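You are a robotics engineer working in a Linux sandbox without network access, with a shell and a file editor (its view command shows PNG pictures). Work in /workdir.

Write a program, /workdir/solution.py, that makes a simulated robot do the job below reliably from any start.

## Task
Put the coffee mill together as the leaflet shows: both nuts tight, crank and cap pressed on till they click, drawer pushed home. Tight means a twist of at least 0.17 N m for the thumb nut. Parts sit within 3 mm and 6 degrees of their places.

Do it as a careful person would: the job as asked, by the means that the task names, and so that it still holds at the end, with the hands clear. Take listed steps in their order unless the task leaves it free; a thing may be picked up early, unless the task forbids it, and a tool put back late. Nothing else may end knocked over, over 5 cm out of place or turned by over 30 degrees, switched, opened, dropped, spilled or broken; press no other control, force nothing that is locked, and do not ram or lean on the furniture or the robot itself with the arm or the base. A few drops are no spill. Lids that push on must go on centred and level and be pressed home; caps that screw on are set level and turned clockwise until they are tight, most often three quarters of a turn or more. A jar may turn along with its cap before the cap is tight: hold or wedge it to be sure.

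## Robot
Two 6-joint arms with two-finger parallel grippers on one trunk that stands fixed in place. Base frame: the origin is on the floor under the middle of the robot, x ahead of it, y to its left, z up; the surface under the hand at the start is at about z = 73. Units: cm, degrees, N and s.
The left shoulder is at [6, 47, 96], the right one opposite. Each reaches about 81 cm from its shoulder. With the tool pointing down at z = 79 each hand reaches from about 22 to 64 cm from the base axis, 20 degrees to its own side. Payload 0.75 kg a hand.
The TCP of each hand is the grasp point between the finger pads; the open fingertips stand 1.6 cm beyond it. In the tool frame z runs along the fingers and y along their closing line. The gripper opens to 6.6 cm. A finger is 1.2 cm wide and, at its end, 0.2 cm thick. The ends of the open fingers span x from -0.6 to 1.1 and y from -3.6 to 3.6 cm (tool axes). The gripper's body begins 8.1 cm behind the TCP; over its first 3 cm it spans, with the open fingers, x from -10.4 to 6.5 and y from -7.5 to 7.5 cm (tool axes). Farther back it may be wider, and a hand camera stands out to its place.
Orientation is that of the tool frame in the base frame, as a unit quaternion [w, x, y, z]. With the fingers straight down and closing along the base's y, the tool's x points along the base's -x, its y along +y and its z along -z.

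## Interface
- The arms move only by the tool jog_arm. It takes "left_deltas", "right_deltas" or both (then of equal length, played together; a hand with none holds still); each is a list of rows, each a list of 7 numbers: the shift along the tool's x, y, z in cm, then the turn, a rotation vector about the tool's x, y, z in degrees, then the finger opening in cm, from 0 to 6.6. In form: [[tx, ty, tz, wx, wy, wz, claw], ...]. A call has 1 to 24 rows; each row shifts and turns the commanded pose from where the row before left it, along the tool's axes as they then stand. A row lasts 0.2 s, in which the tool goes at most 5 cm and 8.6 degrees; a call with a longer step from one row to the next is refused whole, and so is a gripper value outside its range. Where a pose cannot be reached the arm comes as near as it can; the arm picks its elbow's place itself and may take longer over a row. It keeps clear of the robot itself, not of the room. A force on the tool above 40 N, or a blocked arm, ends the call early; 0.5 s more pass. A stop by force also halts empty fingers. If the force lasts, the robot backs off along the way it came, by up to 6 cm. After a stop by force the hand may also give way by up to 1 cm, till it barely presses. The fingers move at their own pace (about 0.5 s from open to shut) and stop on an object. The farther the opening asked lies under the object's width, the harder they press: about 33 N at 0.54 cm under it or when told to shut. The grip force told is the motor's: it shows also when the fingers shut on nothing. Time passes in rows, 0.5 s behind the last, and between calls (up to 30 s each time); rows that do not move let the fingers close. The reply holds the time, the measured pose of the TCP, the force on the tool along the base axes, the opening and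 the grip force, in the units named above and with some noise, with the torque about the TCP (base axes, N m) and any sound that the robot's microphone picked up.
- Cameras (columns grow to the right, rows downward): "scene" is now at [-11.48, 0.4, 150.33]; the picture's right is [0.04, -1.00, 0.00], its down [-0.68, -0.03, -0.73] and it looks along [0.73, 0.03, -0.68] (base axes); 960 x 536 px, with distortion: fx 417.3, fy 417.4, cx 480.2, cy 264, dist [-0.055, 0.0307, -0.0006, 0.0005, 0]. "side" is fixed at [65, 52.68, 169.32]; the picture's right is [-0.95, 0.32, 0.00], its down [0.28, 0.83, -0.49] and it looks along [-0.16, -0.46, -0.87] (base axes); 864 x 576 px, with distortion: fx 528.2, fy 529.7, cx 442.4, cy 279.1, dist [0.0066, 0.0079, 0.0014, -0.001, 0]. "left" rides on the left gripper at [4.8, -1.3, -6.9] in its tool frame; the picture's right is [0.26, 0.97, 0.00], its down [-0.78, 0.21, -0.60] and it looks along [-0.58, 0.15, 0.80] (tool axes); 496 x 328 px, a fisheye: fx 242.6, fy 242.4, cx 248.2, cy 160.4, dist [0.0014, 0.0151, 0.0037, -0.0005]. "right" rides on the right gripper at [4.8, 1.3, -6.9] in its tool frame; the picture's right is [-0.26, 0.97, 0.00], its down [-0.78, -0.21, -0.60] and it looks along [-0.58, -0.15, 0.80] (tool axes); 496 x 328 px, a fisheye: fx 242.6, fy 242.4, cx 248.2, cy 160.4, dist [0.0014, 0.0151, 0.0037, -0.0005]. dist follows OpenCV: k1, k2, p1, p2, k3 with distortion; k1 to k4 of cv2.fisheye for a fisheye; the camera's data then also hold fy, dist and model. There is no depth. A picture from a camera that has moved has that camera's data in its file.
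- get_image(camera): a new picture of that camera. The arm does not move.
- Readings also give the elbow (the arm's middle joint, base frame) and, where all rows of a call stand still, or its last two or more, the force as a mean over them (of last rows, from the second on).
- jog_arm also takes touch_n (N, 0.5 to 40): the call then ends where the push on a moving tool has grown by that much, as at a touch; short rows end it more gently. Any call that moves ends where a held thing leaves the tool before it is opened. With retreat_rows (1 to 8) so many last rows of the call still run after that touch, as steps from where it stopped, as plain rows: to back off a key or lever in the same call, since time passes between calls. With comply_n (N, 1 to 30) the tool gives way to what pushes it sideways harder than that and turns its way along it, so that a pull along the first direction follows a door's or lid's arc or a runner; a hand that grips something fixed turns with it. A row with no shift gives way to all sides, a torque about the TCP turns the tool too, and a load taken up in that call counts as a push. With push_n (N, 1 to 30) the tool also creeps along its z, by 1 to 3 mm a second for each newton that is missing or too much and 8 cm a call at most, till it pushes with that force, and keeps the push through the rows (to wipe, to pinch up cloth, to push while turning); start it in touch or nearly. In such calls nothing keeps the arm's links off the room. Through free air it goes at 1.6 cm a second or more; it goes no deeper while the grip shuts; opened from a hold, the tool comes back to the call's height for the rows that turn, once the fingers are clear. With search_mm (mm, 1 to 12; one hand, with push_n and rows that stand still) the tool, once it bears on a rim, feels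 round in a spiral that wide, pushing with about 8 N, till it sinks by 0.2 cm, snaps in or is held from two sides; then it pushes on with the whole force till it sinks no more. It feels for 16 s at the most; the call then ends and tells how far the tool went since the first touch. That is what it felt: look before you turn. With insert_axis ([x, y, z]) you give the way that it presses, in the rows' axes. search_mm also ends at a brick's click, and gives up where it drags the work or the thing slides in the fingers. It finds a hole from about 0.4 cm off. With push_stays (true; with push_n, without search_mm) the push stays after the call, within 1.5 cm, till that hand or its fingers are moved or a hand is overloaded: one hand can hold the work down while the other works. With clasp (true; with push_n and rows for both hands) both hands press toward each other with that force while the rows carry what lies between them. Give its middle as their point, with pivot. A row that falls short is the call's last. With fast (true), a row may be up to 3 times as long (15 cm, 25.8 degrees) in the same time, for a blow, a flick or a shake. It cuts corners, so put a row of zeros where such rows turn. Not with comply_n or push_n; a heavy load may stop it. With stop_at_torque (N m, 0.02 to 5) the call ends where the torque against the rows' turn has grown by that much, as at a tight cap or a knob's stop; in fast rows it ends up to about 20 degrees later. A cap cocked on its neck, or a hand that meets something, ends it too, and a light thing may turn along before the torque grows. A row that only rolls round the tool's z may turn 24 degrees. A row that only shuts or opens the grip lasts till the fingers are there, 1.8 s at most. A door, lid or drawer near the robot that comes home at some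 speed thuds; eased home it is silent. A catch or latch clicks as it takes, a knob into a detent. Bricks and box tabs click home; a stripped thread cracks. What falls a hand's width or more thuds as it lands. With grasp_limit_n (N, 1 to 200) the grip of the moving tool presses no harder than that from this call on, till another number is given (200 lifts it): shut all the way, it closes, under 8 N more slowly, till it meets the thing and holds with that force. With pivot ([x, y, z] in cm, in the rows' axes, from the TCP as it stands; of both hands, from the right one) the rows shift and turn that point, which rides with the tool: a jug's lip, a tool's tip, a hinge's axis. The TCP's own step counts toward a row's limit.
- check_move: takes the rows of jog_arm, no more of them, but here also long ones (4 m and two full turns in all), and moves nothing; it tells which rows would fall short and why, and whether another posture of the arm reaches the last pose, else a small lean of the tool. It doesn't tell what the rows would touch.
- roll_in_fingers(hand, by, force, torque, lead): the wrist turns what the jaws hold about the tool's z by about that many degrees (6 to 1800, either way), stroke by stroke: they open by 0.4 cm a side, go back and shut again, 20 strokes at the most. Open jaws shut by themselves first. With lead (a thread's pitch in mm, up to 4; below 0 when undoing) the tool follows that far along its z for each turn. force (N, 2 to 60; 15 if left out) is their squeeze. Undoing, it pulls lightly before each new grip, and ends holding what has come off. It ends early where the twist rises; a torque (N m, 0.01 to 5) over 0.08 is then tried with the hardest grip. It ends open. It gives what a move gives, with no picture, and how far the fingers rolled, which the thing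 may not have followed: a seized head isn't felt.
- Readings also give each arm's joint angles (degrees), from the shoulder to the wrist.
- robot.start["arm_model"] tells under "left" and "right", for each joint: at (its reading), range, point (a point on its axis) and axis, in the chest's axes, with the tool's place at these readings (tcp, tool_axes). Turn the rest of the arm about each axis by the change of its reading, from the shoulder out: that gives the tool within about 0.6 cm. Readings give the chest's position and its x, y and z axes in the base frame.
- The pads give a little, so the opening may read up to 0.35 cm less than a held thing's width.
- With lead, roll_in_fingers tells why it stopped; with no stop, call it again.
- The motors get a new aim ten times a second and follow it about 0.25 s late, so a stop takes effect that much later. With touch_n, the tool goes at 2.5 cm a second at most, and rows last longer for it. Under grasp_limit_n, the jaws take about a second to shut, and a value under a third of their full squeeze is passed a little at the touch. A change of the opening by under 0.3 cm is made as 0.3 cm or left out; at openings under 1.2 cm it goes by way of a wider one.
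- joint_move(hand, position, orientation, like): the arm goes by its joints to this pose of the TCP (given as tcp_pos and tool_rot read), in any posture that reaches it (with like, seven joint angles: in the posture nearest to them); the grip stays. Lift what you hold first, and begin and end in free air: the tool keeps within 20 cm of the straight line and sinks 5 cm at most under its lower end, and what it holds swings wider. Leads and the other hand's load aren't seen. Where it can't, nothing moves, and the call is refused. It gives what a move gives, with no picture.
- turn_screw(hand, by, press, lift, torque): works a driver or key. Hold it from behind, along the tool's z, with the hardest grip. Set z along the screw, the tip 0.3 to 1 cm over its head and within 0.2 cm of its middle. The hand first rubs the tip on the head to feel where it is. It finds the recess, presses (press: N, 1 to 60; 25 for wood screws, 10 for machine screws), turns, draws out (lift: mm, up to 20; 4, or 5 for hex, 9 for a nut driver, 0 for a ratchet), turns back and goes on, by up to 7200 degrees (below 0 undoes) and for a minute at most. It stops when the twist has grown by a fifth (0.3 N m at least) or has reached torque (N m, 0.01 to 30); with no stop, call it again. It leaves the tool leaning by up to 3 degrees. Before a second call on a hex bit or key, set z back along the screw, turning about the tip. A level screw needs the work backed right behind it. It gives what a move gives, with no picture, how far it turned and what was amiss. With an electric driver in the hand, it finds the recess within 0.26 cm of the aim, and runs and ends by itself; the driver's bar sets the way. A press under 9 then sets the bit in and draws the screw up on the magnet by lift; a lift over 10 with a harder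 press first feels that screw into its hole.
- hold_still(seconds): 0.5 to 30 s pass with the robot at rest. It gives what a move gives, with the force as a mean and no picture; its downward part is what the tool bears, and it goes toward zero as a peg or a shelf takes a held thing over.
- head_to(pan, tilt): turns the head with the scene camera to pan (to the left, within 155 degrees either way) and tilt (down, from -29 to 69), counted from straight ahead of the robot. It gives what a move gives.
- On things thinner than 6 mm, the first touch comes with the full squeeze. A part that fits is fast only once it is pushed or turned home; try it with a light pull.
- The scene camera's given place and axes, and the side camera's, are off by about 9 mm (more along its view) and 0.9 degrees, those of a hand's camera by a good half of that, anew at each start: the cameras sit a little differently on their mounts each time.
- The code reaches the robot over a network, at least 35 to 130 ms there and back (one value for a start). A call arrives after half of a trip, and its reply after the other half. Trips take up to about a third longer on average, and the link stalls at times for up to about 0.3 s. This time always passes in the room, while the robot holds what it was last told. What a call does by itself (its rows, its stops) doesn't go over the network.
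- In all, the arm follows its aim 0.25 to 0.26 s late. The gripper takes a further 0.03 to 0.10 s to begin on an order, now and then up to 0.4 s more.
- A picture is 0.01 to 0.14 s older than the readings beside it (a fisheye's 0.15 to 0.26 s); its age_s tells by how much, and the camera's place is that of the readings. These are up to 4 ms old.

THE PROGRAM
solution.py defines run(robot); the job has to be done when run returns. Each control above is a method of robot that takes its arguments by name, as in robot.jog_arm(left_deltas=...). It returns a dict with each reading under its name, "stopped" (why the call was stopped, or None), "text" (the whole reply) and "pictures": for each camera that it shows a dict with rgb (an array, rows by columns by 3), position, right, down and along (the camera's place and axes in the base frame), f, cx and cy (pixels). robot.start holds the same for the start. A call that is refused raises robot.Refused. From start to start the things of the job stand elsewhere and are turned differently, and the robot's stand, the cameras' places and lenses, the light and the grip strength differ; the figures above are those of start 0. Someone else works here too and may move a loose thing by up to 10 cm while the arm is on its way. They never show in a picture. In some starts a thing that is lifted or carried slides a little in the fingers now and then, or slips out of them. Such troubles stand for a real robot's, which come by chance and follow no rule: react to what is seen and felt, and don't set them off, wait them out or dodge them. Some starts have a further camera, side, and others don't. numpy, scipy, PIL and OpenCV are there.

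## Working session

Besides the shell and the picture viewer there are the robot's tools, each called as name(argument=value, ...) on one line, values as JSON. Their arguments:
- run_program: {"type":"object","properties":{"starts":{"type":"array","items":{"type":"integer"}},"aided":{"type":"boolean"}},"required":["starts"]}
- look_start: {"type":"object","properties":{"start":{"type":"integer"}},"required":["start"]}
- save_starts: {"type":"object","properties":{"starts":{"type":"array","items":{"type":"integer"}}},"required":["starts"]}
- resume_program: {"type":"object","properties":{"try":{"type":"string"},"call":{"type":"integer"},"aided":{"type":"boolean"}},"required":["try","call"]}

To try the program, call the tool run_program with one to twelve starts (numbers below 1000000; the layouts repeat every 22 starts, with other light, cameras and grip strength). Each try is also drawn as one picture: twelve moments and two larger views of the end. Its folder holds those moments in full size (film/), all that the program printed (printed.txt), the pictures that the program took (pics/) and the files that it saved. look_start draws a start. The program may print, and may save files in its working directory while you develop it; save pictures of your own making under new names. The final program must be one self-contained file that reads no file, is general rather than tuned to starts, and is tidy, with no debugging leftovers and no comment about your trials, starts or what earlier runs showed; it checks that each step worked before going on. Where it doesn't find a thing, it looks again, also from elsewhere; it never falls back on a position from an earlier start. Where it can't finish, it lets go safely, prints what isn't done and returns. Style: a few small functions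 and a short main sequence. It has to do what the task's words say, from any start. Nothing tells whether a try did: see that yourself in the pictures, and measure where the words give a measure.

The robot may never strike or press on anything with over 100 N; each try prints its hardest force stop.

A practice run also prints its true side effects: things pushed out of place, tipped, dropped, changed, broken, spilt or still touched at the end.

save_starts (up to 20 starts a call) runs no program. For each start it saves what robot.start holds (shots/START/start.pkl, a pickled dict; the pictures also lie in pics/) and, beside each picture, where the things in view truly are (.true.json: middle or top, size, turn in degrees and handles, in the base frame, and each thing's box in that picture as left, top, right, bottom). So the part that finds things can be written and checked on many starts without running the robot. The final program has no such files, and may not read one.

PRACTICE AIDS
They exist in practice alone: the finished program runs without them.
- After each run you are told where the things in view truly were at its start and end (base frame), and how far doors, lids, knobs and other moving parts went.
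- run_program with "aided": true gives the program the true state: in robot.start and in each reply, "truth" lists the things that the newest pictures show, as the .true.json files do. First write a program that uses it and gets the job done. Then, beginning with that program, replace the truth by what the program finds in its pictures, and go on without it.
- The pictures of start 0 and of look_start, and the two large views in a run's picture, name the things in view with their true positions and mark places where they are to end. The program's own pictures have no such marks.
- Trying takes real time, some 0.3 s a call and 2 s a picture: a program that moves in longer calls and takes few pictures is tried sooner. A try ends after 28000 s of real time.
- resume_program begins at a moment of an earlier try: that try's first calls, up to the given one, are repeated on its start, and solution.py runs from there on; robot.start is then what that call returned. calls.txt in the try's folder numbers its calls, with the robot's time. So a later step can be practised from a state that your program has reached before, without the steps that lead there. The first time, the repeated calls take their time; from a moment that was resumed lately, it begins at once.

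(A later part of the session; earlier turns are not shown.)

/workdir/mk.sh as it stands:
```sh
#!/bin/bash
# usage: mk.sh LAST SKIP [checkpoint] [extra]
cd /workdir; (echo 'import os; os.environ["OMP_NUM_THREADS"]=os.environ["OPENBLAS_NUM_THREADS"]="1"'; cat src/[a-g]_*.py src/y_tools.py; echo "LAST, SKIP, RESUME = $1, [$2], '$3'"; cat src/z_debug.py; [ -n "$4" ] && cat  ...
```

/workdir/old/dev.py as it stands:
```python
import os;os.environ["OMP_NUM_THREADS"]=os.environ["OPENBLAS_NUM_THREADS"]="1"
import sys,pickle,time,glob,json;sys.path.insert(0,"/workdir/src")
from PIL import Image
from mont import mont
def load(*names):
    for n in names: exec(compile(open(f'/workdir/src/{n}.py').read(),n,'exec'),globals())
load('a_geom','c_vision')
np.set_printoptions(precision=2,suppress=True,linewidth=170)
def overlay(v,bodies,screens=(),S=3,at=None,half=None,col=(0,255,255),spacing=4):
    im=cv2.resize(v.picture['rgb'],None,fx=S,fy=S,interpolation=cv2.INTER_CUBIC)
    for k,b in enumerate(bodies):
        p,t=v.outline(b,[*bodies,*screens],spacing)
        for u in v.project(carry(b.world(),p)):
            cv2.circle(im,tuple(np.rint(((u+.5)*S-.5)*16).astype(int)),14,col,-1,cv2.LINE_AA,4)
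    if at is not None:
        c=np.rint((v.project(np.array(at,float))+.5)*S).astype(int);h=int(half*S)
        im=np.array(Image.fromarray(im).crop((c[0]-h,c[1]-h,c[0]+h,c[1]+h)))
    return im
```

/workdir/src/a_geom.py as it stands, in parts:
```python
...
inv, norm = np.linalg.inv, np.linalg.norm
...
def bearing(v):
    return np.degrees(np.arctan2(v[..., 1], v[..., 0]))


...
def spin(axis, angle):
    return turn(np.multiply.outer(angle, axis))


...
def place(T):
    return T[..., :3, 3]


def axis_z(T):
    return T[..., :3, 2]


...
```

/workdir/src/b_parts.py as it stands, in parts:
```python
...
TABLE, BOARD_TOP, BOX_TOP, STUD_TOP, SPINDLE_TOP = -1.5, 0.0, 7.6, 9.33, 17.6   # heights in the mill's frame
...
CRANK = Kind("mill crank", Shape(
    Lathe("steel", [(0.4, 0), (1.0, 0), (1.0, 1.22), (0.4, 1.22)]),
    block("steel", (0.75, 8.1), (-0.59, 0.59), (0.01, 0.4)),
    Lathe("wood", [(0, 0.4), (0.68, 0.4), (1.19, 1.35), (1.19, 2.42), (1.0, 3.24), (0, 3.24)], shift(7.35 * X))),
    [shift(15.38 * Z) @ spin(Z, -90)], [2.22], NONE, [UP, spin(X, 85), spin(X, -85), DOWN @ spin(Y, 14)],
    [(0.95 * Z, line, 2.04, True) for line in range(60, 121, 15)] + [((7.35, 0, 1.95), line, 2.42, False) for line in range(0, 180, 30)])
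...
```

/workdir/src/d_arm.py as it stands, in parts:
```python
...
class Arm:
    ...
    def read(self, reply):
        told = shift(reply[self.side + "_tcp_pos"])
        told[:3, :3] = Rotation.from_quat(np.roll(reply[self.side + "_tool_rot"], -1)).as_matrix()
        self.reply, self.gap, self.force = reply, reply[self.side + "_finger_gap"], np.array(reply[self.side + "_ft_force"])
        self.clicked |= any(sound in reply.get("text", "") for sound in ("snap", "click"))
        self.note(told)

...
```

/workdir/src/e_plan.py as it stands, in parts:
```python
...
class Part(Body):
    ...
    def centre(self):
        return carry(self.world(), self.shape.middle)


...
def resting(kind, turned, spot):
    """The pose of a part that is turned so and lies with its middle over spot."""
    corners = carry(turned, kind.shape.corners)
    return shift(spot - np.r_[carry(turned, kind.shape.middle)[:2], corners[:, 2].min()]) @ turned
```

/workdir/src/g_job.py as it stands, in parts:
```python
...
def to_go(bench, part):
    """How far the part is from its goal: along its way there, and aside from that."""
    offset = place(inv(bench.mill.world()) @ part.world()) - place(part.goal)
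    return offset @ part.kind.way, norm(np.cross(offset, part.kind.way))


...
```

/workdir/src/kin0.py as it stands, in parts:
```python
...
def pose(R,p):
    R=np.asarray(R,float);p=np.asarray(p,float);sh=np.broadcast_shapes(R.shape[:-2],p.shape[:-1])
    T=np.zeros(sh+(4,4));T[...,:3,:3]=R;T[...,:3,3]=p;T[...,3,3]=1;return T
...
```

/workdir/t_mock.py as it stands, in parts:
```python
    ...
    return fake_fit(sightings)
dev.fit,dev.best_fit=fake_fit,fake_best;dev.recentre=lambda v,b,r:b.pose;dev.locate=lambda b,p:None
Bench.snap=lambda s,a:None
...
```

```bash
cd /workdir && cat src/c_vision.py src/f_calib.py; cat dev.py t_plan.py
```

```text
# ---------------------------------------------------------------- fitting shapes to pictures


class Body:
    """A pose, perhaps with a shape and riding on a parent. fit may move it by about `slack` (6 spreads)."""

    def __init__(self, shape, pose, slack=None, parent=None):
        self.shape, self.pose, self.parent = shape, pose, parent
        self.loosen(slack)

    def loosen(self, slack):
        self.anchor, self.slack = self.pose, None if slack is None else np.repeat(np.array(slack, float), 6 // len(slack))
        return self

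    def chain(self):
        return [self] + (self.parent.chain() if self.parent else [])

    def world(self):
        return self.parent.world() @ self.pose if self.parent else self.pose


def tones(rgb):
    """Brightness, redness and yellowness, on a scale on which light and shade shift only the first."""
    return np.log(rgb + 25) @ np.float32([[0.35, 1.0, 0.5], [0.45, -1.0, 0.5], [0.2, 0, -1.0]])


def camera_pose(picture):
    T = shift(picture["position"])
    T[:3, :3] = Rotation.from_matrix(np.stack([picture[k] for k in ("right", "down", "along")], 1)).as_matrix()
    return T


class View:
    """A picture, the body of the camera that took it and the bodies that may hide others in it."""

    def __init__(self, picture, camera, screens=()):
        self.picture, self.camera, self.screens = picture, camera, list(screens)
        self.f, self.fisheye = picture["f"], picture["model"] == "fisheye"
        self.rgb = cv2.GaussianBlur(picture["rgb"].astype(np.float32), (0, 0), 0.7)
        self.size = np.array(self.rgb.shape[1::-1])

    def eye(self):
        return place(self.camera.world())

    def project(self, points):
        x, y, z = np.moveaxis(carry(inv(self.camera.world()), points), -1, 0)
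        k, p = self.picture["dist"], self.picture
        if self.fisheye:
            r = np.hypot(x, y) + 1e-9
            theta = np.arctan2(r, z)
            scale = theta * np.polyval([*k[3::-1], 1], np.minimum(theta, 1.5) ** 2) / r
            u, v = x * scale, y * scale
        else:
            x, y = x / np.maximum(z, 1), y / np.maximum(z, 1)
            r2 = x * x + y * y
            scale = np.polyval([k[4], k[1], k[0], 1], r2)
            u = x * scale + 2 * k[2] * x * y + k[3] * (r2 + 2 * x * x)
            v = y * scale + 2 * k[3] * x * y + k[2] * (r2 + 2 * y * y)
        return np.stack([p["f"] * u + p["cx"], p["fy"] * v + p["cy"]], -1)

    def rays(self, pixels):
        p = self.picture
        matrix = np.array([[p["f"], 0, p["cx"]], [0, p["fy"], p["cy"]], [0, 0, 1]])
        undistort = cv2.fisheye.undistortPoints if self.fisheye else cv2.undistortPoints
        flat = undistort(np.reshape(pixels, (-1, 1, 2)).astype(float), matrix, np.array(p["dist"], float))[:, 0]
        return unit(np.c_[flat, np.ones(len(flat))]) @ self.camera.world()[:3, :3].T

    def point_at(self, pixel, height):
        """The point at this height that shows at this pixel."""
        ray = self.rays(pixel)[0]
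        return self.eye() + ray * (height - self.eye()[2]) / min(ray[2], -0.05)

    def covers(self, pixels, margin=4):
        inside = ((pixels > margin) & (pixels < self.size - 1 - margin)).all(-1)
        return inside & (norm(pixels - self.size / 2, axis=-1) < 258 - margin) if self.fisheye else inside

    def sample(self, image, pixels):
        rows = pixels.reshape(len(pixels), -1, 2).astype(np.float32)
        found = cv2.remap(image, rows, None, cv2.INTER_LINEAR, borderMode=cv2.BORDER_REPLICATE)
        return found.reshape(pixels.shape[:-1] + image.shape[2:])

    def unhidden(self, points, bodies):
        rays, clear = points - self.eye(), np.ones(len(points), bool)
        limit = 1 - 0.12 / norm(rays, axis=1)
        for body in bodies:
            T = body.world()
            clear &= body.shape.hits(carry(inv(T), self.eye()), rays @ T[:3, :3]).min(0) > limit
        return clear

    def outline(self, body, spacing=4):
        """The body's edge points that this view should show, with their tangents, in the body's frame."""
        T = body.world()
        eye = carry(inv(T), self.eye())
        points, tangents, ok = body.shape.edges(eye, spacing * max(8, norm(eye - body.shape.middle)) / self.f)
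        ok &= self.covers(self.project(carry(T, points)))
        points, tangents = points[ok], tangents[ok]
        ok = self.unhidden(carry(T, points), {body, *self.screens})
        return points[ok], tangents[ok]

    def trace(self, body, points, tangents):
        """Pixels and unit normals of edge points."""
        pixels = self.project(carry(body.world(), points))
        along = unit(self.project(carry(body.world(), points + 0.01 * tangents)) - pixels)
        return pixels, along[:, ::-1] * [1, -1]

    def contrast(self, pixels, normals, reach):
        """Offsets along the normals in half pixels, and how sharply the tones and the plain values change there."""
        offsets = np.arange(-2 * reach - 2, 2 * reach + 3) / 2
        line = pixels[:, None] + offsets[:, None] * normals[:, None]
        rgb = sum(self.sample(self.rgb, line + s * normals[:, None, ::-1] * [1, -1]) for s in (-1.3, 0, 1.3)) / 3
        return offsets[2:-2], *[norm(c[:, 3:-1] - c[:, 1:-3], axis=2) * self.covers(line[:, 2:-2], 2) for c in (tones(rgb), rgb)]

    def nearest_edges(self, pixels, normals, reach):
        """How far along its normal each pixel's best edge lies, and how clear that edge is (0 to 1)."""
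        offsets, change, plain = self.contrast(pixels, normals, reach)
        left, mid, right, change = plain[:, :-2], plain[:, 1:-1], plain[:, 2:], change[:, 1:-1]
        clarity = np.where((mid > left) & (mid >= right), change ** 2 / (change ** 2 + 0.04 ** 2), 0)
        best = (clarity * change ** 0.25 * np.exp(-(offsets[1:-1] / reach) ** 2)).argmax(1)[:, None]
        left, mid, right, clarity = [np.take_along_axis(a, best, 1)[:, 0] for a in (left, mid, right, clarity)]
        return offsets[1 + best[:, 0]] + 0.25 * np.clip((right - left) / (2 * mid - left - right + 1e-6), -1, 1), clarity


def edge_rows(view, body, points, tangents, free, reach):
    """Derivatives, offsets and clarity of one body's edge points in one view."""
    pixels, normals = view.trace(body, points, tangents)
    offsets, clarity = view.nearest_edges(pixels, normals, reach)
    points = carry(body.world(), points)
    slope = ((view.project(points + 0.01 * np.eye(3)[:, None]) - pixels) * normals).sum(-1).T / 0.01
    rows = np.zeros((len(points), len(free), 6))
    for i, node in enumerate(free):
        sign = (node in body.chain()) - (node in view.camera.chain())
        if sign:
            axes = node.parent.world()[:3, :3] if node.parent else np.eye(3)
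            rows[:, i] = sign * np.hstack([slope @ axes, np.radians(np.cross(points - place(node.world()), slope)) @ axes])
    return rows.reshape(len(points), -1), offsets, clarity


def fit(sightings, reaches=(8, 6, 4, 3, 2, 2)):
    """Moves all loose bodies and cameras of the (view, body) pairs until the bodies' edges lie on the pictures' edges.

    Each body gets `support`, the share of its edge `points` that were found; each loose one `spread`, its covariance.
    """
    sightings = list(sightings)
    free = list(dict.fromkeys(n for v, b in sightings for n in b.chain() + v.camera.chain() if n.slack is not None))
    prior = np.concatenate([n.slack for n in free]) ** -2.0
    marks = {body: [] for _, body in sightings}
    for turn_no, reach in enumerate(reaches):
        if turn_no % 2 == 0:
            outlines = [o for o in [(v, b, *v.outline(b)) for v, b in sightings] if len(o[2])]
        if not outlines:
            break
        found = [edge_rows(*o, free, reach) for o in outlines]
        rows, offsets, clarity = [np.concatenate(column) for column in zip(*found)]
        clarity = clarity * np.concatenate([np.full(len(o[2]), min(1, 120 / len(o[2]))) for o in outlines])
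        pull = prior * np.concatenate([difference(n.anchor, n.pose) for n in free])
        step = np.zeros(len(prior))
        for scale in (reach, reach / 2, reach / 4, reach / 4):
            weighted = rows.T * (clarity / (1 + ((offsets - rows @ step) / scale) ** 2) / (0.5 * reach) ** 2)
            information = weighted @ rows + np.diag(prior)
            step = np.linalg.solve(information, weighted @ offsets + pull)
        for i, node in enumerate(free):
            node.pose = nudge(node.pose, step[6 * i:6 * i + 6])
            node.spread = inv(information)[6 * i:6 * i + 6, 6 * i:6 * i + 6]
    for k, outline in enumerate(outlines):
        rows, offsets, clarity = found[k]
        marks[outline[1]].extend(clarity * np.exp(-(offsets - rows @ step) ** 2))
    for body, mark in marks.items():
        body.points, body.support = len(mark), sum(mark) / (len(mark) + 8)
    return sum(map(sum, marks.values())) / (sum(map(len, marks.values())) + 8)


def slide(view, bodies, reach):
    """The shift in pixels that lays the bodies' outline best on the picture's edges, and the mean clarity there."""
    traces = [view.trace(b, *view.outline(b, 6)) for b in bodies]
    pixels, normals = [np.concatenate(column) for column in zip(*traces)]
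    if not len(pixels):
        return np.zeros(2), 0.0
    offsets, change, _ = view.contrast(pixels, normals, int(1.5 * reach) + 1)
    clarity = cv2.GaussianBlur(change ** 2 / (change ** 2 + 0.06 ** 2), (9, 1), 0)
    grid = np.mgrid[-reach:reach + 1, -reach:reach + 1].reshape(2, -1).T
    score = np.take_along_axis(clarity, np.rint(2 * (normals @ grid.T - offsets[0])).astype(int), 1).mean(0)
    best = (score * (1 - 0.1 * (grid ** 2).sum(1) / reach ** 2)).argmax()
    return grid[best], score[best]


# ---------------------------------------------------------------- finding the mill and calibrating against it


def best_fit(sightings, body, poses, reaches):
    """Fits from each of these poses of body and keeps the best; returns its support."""
    results = []
    for body.pose in poses:
        results.append((fit(sightings, reaches), body.pose))
    body.pose = max(results, key=lambda result: result[0])[1]
    return fit(sightings, (3, 2, 2))


def register(view, mover, bodies, reach):
    """Corrects mover, which is or carries the view's camera, so that the bodies fit the picture."""
    start, eye, guesses = mover.pose, inv(mover.world()) @ view.camera.world(), []
    for roll in np.linspace(-1, 1, 5) * reach / 7:
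        mover.pose = start @ eye @ spin(Z, roll) @ inv(eye)
        (right, down), score = slide(view, bodies, reach)
        guesses.append((score, mover.pose @ eye @ turn(np.degrees([down, -right, 0]) / view.f) @ inv(eye)))
    guesses.sort(key=lambda guess: -guess[0])
    return best_fit([(view, body) for body in bodies], mover, [pose for _, pose in guesses[:3]], (10, 8, 6, 6, 4, 4))


def recentre(view, body, reach):
    """Shifts a body across the line of sight to where the picture shows it, at most `reach` pixels away."""
    pixels, _ = slide(view, [body], reach)
    middle = carry(body.world(), body.shape.middle)
    slope = (view.project(middle + 0.1 * np.eye(3)) - view.project(middle)).T / 0.1
    return shift(np.linalg.pinv(slope) @ pixels) @ body.pose


def scene_view(bench, pan=0, tilt=48):
    bench.robot.head_to(pan=pan, tilt=tilt)
    picture = bench.robot.get_image(camera="scene")["pictures"]["scene"]
    return View(picture, Body(None, camera_pose(picture), (0.9, 0.9)), [bench.mill, bench.board])


def find_board(bench):
    """Finds the board, with the box on it, in the head camera's picture."""
    for pan, tilt in ((0, 48), (12, 40), (-12, 55)):
        view, board, guesses = scene_view(bench, pan, tilt), bench.board, []
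        height = place(board.pose)[2]
        for x, y in itertools.product((48, 56, 64), range(-24, 25, 8)):
            board.pose = shift([x, y, height])
            pixels, score = slide(view, [bench.mill, board], 22)
            guesses.append((score, shift(view.point_at(view.project(place(board.pose)) + pixels, height))))
        guesses.sort(key=lambda guess: -guess[0])
        view.camera.loosen(None)
        board.loosen((30, 30, 1, 0.5, 0.5, 4))
        support = best_fit([(view, bench.mill), (view, board)], board, [pose for _, pose in guesses[:4]], (8, 6, 4, 3))
        board.pose = shift([*view.point_at(view.project(place(board.pose)), height)]) @ spin(Z, bearing(board.pose[:, 0]))
        board.loosen(None)
        if support > 0.35:
            return
    raise Trouble("the mill's box was not found")


def calibrate_camera(bench, arm):
    """Finds where the hand's camera sits from how it sees the fingers."""
    camera, sightings = Body(None, arm.mount, (0.7, 0.4)), []
    for claw in (2.0, 5.5):
        arm.grip(claw)
        picture = bench.snap(arm).picture
        fingers = [Body(finger.shape, finger.pose) for finger in arm.fingers]
        view = View(picture, camera, fingers)
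        sightings += [(view, finger) for finger in fingers[:2]]
    starts = shift(list(itertools.product((-0.7, 0, 0.7), repeat=3))) @ arm.mount
    best_fit(sightings, camera, starts, (18, 14, 10, 6, 4, 3))
    arm.mount = camera.pose


def adjust_arms(bench, sights, board):
    """Finds the joint offsets, tool offsets and place of the board that explain the sights best."""
    spreads = np.r_[([1.5] * 6 + [0.3] * 3 + [1.2] * 3) * 2, 2, 2, 0.4, 0.05, 0.05, 1.5]

    def residuals(x):
        step = x * spreads
        for arm, own in zip(bench.arms, step[:24].reshape(2, 12)):
            arm.bias, arm.tool = own[:6], nudge(TOOL, own[6:])
        bench.board.pose = nudge(board, step[24:])
        misses = [weight @ difference(bench.board.pose @ seen, arm.pose_at(q)) for arm, q, seen, weight in sights]
        return np.concatenate([x] + [miss / (1 + miss @ miss / 12) ** 0.25 for miss in misses])

    residuals(least_squares(residuals, np.zeros(len(spreads)), ftol=1e-3).x)
    for arm in bench.arms:
        arm.note(arm.told)


def calibrate_arms(bench):
    """Each hand looks at the mill from several sides; the joints' readings are then corrected to agree with that."""
    board, sights = bench.board.pose, []
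    for arm in bench.arms:
        known = 0
        for viewpoint in CALIBRATION_VIEWS:
            views = bench.look_from_side(arm, *viewpoint)
            if views and register(views[0], arm.hand, [bench.mill, bench.board], 45 if known < 2 else 20) > 0.4:
                weight = np.linalg.cholesky(inv(arm.hand.spread + np.diag(np.repeat([0.05, 0.15], 3) ** 2))).T
                sights.append((arm, arm.q, inv(bench.board.pose) @ arm.hand.pose, weight))
                adjust_arms(bench, sights, board)
                known += 1
        if known < 4:
            raise Trouble(f"the {arm.side} camera did not make out the mill")
        arm.doubt = (0.12, 0.3)
        bench.park(arm)


def get_ready(bench):
    """Finds the mill and calibrates both cameras and both arms."""
    for arm in bench.arms:
        bench.park(arm)
    find_board(bench)
    for arm in bench.arms:
        calibrate_camera(bench, arm)
    with bench.keeping_high():
        calibrate_arms(bench)


CALIBRATION_VIEWS = [((-2, 0, 5), 30, 45, 28), ((-3, 0, 7), 45, 65, 18), ((-3, 0, 7), 10, 35, 20), ((0, 0, 7), 75, 40, 18),
                     ((-3, 0, 7), 45, 25, 18), ((-6, 0, 3), 0, 55, 26), ((0, 14, 2), 60, 55, 30), ((-3, 22, 0), 20, 60, 32)]
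import os;os.environ["OMP_NUM_THREADS"]=os.environ["OPENBLAS_NUM_THREADS"]="1"
import sys,pickle,time,glob,json
from PIL import Image
from mont import mont
for _f in sorted(glob.glob('/workdir/src/[a-g]_*.py')): exec(compile(open(_f).read(),_f,'exec'),globals())
np.set_printoptions(precision=2,suppress=True,linewidth=170)
exec(open('/workdir/src/y_tools.py').read(),globals())
class Fake:
    def __init__(s,n): s.start=pickle.load(open(f'/workdir/shots/{n}/start.pkl','rb'))
def truth_of(n):
    seen={}
    for f in sorted(glob.glob(f'/workdir/shots/{n}/pics/*.true.json')):
        for t in json.load(open(f))['things']: seen[(t['name'],tuple(t['centre']))]=t
    return list(seen.values())
def load(n):
    D=pickle.load(open(f'/workdir/data/{n}.pkl','rb'));b=Bench(Fake(n));b.board.pose=D['bench']['board'];V=[]
    for a,d in zip(b.arms,D['bench']['arms']): a.__dict__.update(d)
    for r in D['views']:
        p=dict(r['picture']);p['rgb']=cv2.imdecode(np.frombuffer(p['rgb'],np.uint8),1)
        if r['side']:
            arm=b.arms[r['side']=='right'];o=b.other(arm);arm.gap,o.gap=r['told'][1],r['told'][3];arm.note(r['told'][0]);o.note(r['told'][2])
            v=View(p,Body(None,arm.mount,parent=arm.hand),b.things()+arm.fingers+o.fingers+[Body(PALM,o.hand.pose)])
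        else:
            v=View(p,Body(None,r['camera'],(0.9,0.9)),b.things());register(v,v.camera,b.things(),20);v.camera.loosen(None)
        v.r=r;v.tag=r['tag'];V.append(v)
    b.D=b.board.pose@inv(D['F']);b.F=D['F'];b.truth=D['truth']
    return b,V
import re
def pictures_of(run):
    calls=[l.split() for l in open(f'/workdir/runs/{run}/calls.txt')];nos=[int(c[0]) for c in calls if c[-1]=='get_image']
    fs=sorted([f for f in glob.glob(f'/workdir/runs/{run}/pics/*.png') if not os.path.basename(f).startswith('000')],key=lambda f:int(os.path.basename(f).split('_')[0]))
    return dict(zip(nos[len(nos)-len(fs):],fs))
def read_picture(f):
    p=json.load(open(f[:-3]+'json'));p['rgb']=np.array(Image.open(f).convert('RGB'));return p
def bench_at(run,k):
    D=pickle.load(open(f'/workdir/runs/{run}/ck_{k}.pkl','rb'));s=D['bench'];b=Bench(Fake(0));b.mill.pose=s['mill'];b.board.pose=s['board']
    for a,d in zip(b.arms,s['arms']): a.__dict__.update(d);a.note(a.told)
    for p,(p.pose,p.seat) in zip(b.parts,s['parts']):
        if p.seat is not None:p.parent=b.mill
    b.truth=D['truth'];return b
def views_at(b,files,gaps):
    ps=[(b.arms['right' in os.path.basename(f)],read_picture(f)) for f in files]
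    for (a,p),g in zip(ps,gaps): a.gap=g;a.note(camera_pose(p)@inv(a.given_mount))
    return [View(p,Body(None,a.mount,parent=a.hand),b.things()+a.fingers+b.other(a).fingers+[Body(PALM,b.other(a).hand.pose)]) for a,p in ps]
def numbers(s): return np.array(s.split(),float)
from dev import *
def one(n):
    B=Bench(Fake(n));tr=truth_of(n);F=B.board.pose=true_mill(tr);G=pickle.load(open(f'data/gt{n}.pkl','rb'))
    left=[t for t in tr if t['name'] in KINDS]
    for p in B.parts:
        t=[t for t in left if t['name']==p.kind.name]
        if t: p.pose=true_poses(t[0],F)[0];left.remove(t[0])
        else: p.pose=shift([0,0,-99])
    out=[];t0=time.time()
    for p in B.parts:
        kind=p.kind
        if p.pose[2,3]<0: out.append(kind.name+' missing');p.pose,p.parent,p.seat=p.goal,B.mill,p.goal;continue
        seat=F@p.goal;s=kind.name.split()[1][:4]+':'
        for k in range(5):
            try:arm,g,hand,to=B.plan(p,seat)
            except Trouble as e:s+='FAIL';break
            c1=B.grasp_costs(arm,p,p.pose,np.outer([0,1.2,4],Z))[0][g];c2,h2=B.grasp_costs(arm,p,to,seating_shifts(kind) if to is seat else np.outer([0,4],Z))
            s+='%s%.0f%s%.0f(%.1f,%.1f)'%(arm.side[0].upper(),angle_between(axis_z(hand),-Z),'^' if hand[2,0]>0 else 'v',angle_between(axis_z(h2[g]),-Z),c1,c2[g]);p.pose=to
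            if to is seat:break
        p.pose,p.parent,p.seat=p.goal,B.mill,p.goal;out.append(s)
    return '%d %.0fs '%(n,time.time()-t0)+' '.join(out)
if __name__=='__main__':
    from multiprocessing import Pool
    with Pool(2) as P:
        for r in P.imap(one,[int(a) for a in sys.argv[1:]] or range(22)): print(r,flush=True)
```

```bash
cd /workdir && python3 - <<'E'
s=open('t_mock.py').read()
s=s.replace("dev.locate=lambda b,p:None","""dev.locate=lambda b,p:loc(b,p)
def loc(b,p):
    if p.tried and norm(to_go(b,p))>3:
        r=min(p.kind.rests,key=lambda r:abs(r[2,2]-p.pose[2,2])+abs(r[2,1]-p.pose[2,1]));T=spin(Z,bearing(p.pose[:,0]))@r
        p.pose=resting(p.kind,T,np.r_[p.centre()[:2],place(b.board.pose)[2]+TABLE])
    if p.kind is CRANK:print('  crank at',p.centre(),axis_z(p.pose),bearing(p.pose[:,0]))""")
open('t_mock.py','w').write(s)
E
time timeout 560 python3 t_mock.py 1 2>&1 | tail -50; python3 t_plan.py 1
```

```text
 pick burr spindle left
1 burr spindle 32 1s
 pick burr ring left
1 burr ring 83 1s
 pick bean hopper right
1 bean hopper 135 1s
 pick thumb nut right
1 thumb nut 220 5s
 pick thumb nut right
1 thumb nut 308 3s
 pick hopper lid right
1 hopper lid 366 1s
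 pick setting collar right
Setback: the setting collar does not sit in its place.
 pick setting collar right
1 setting collar 468 3s
  crank at [56.44 33.04 75.02] [-0.97 -0.25  0.09] -74.60616299418919
 pick mill crank left
  crank at [31.52 -6.   74.68] [0. 0. 1.] 0.15098894761251586
 pick mill crank right
1 mill crank 558 4s
 pick spindle cap right
1 spindle cap 616 1s
 pick grounds drawer left
 pick grounds drawer right
1 grounds drawer 746 3s
 pick mill crank right
recovered [28.24  1.89 72.64] 0.2012939453125
 pick grounds drawer right
recovered [33.   19.66 72.63] 0.3168203830718994
Traceback (most recent call last):
  File "/workdir/t_mock.py", line 53, in <module>
    p.parent=p.seat=None;p.pose=b.mill.world()@p.goal@shift([0,0,0]);p.pose=resting(p.kind,np.eye(4),carry(b.board.pose,np.array([-8,-20,0.])));arm,g,h,_=b.plan(p,b.mill.world()@p.goal);dev.pick(b,arm,p,g,h);t=time.time();recover(b);print('recovered',place(p.pose),time.time()-t)
                                                                                                                                                          ~~~~~~^^^^^^^^^^^^^^^^^^^^^^^^^
  File "/workdir/src/e_plan.py", line 216, in plan
    raise Trouble(f"no way to take the {kind.name}")
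dev.Trouble: no way to take the burr ring
1 12s spin:L54v54(0.9,1.0) ring:L54v54(1.6,1.3) hopp:R48v48(0.8,0.7) nut:R48v48(0.8,0.7) nut:R48v48(0.7,0.8) lid:R30v60(1.4,1.4) coll:R6^48(0.9,0.9) cran:L40^48(3.0,1.2)R24^24(1.0,3.5) cap:R42v42(0.9,0.9) draw:L22v0(2.6,0.8)R24^24(0.7,1.1)
real	0m25.574s
user	0m23.979s
sys	0m0.698s
```

```bash
cd /workdir && cp -r src bak/src_2100 && ./mk.sh 15 "" && df -h . | tail -1 && du -sh runs
```

```text
1916 solution.py
/dev/vda        252G  4.5G   77G   6% /
2.5G	runs
```

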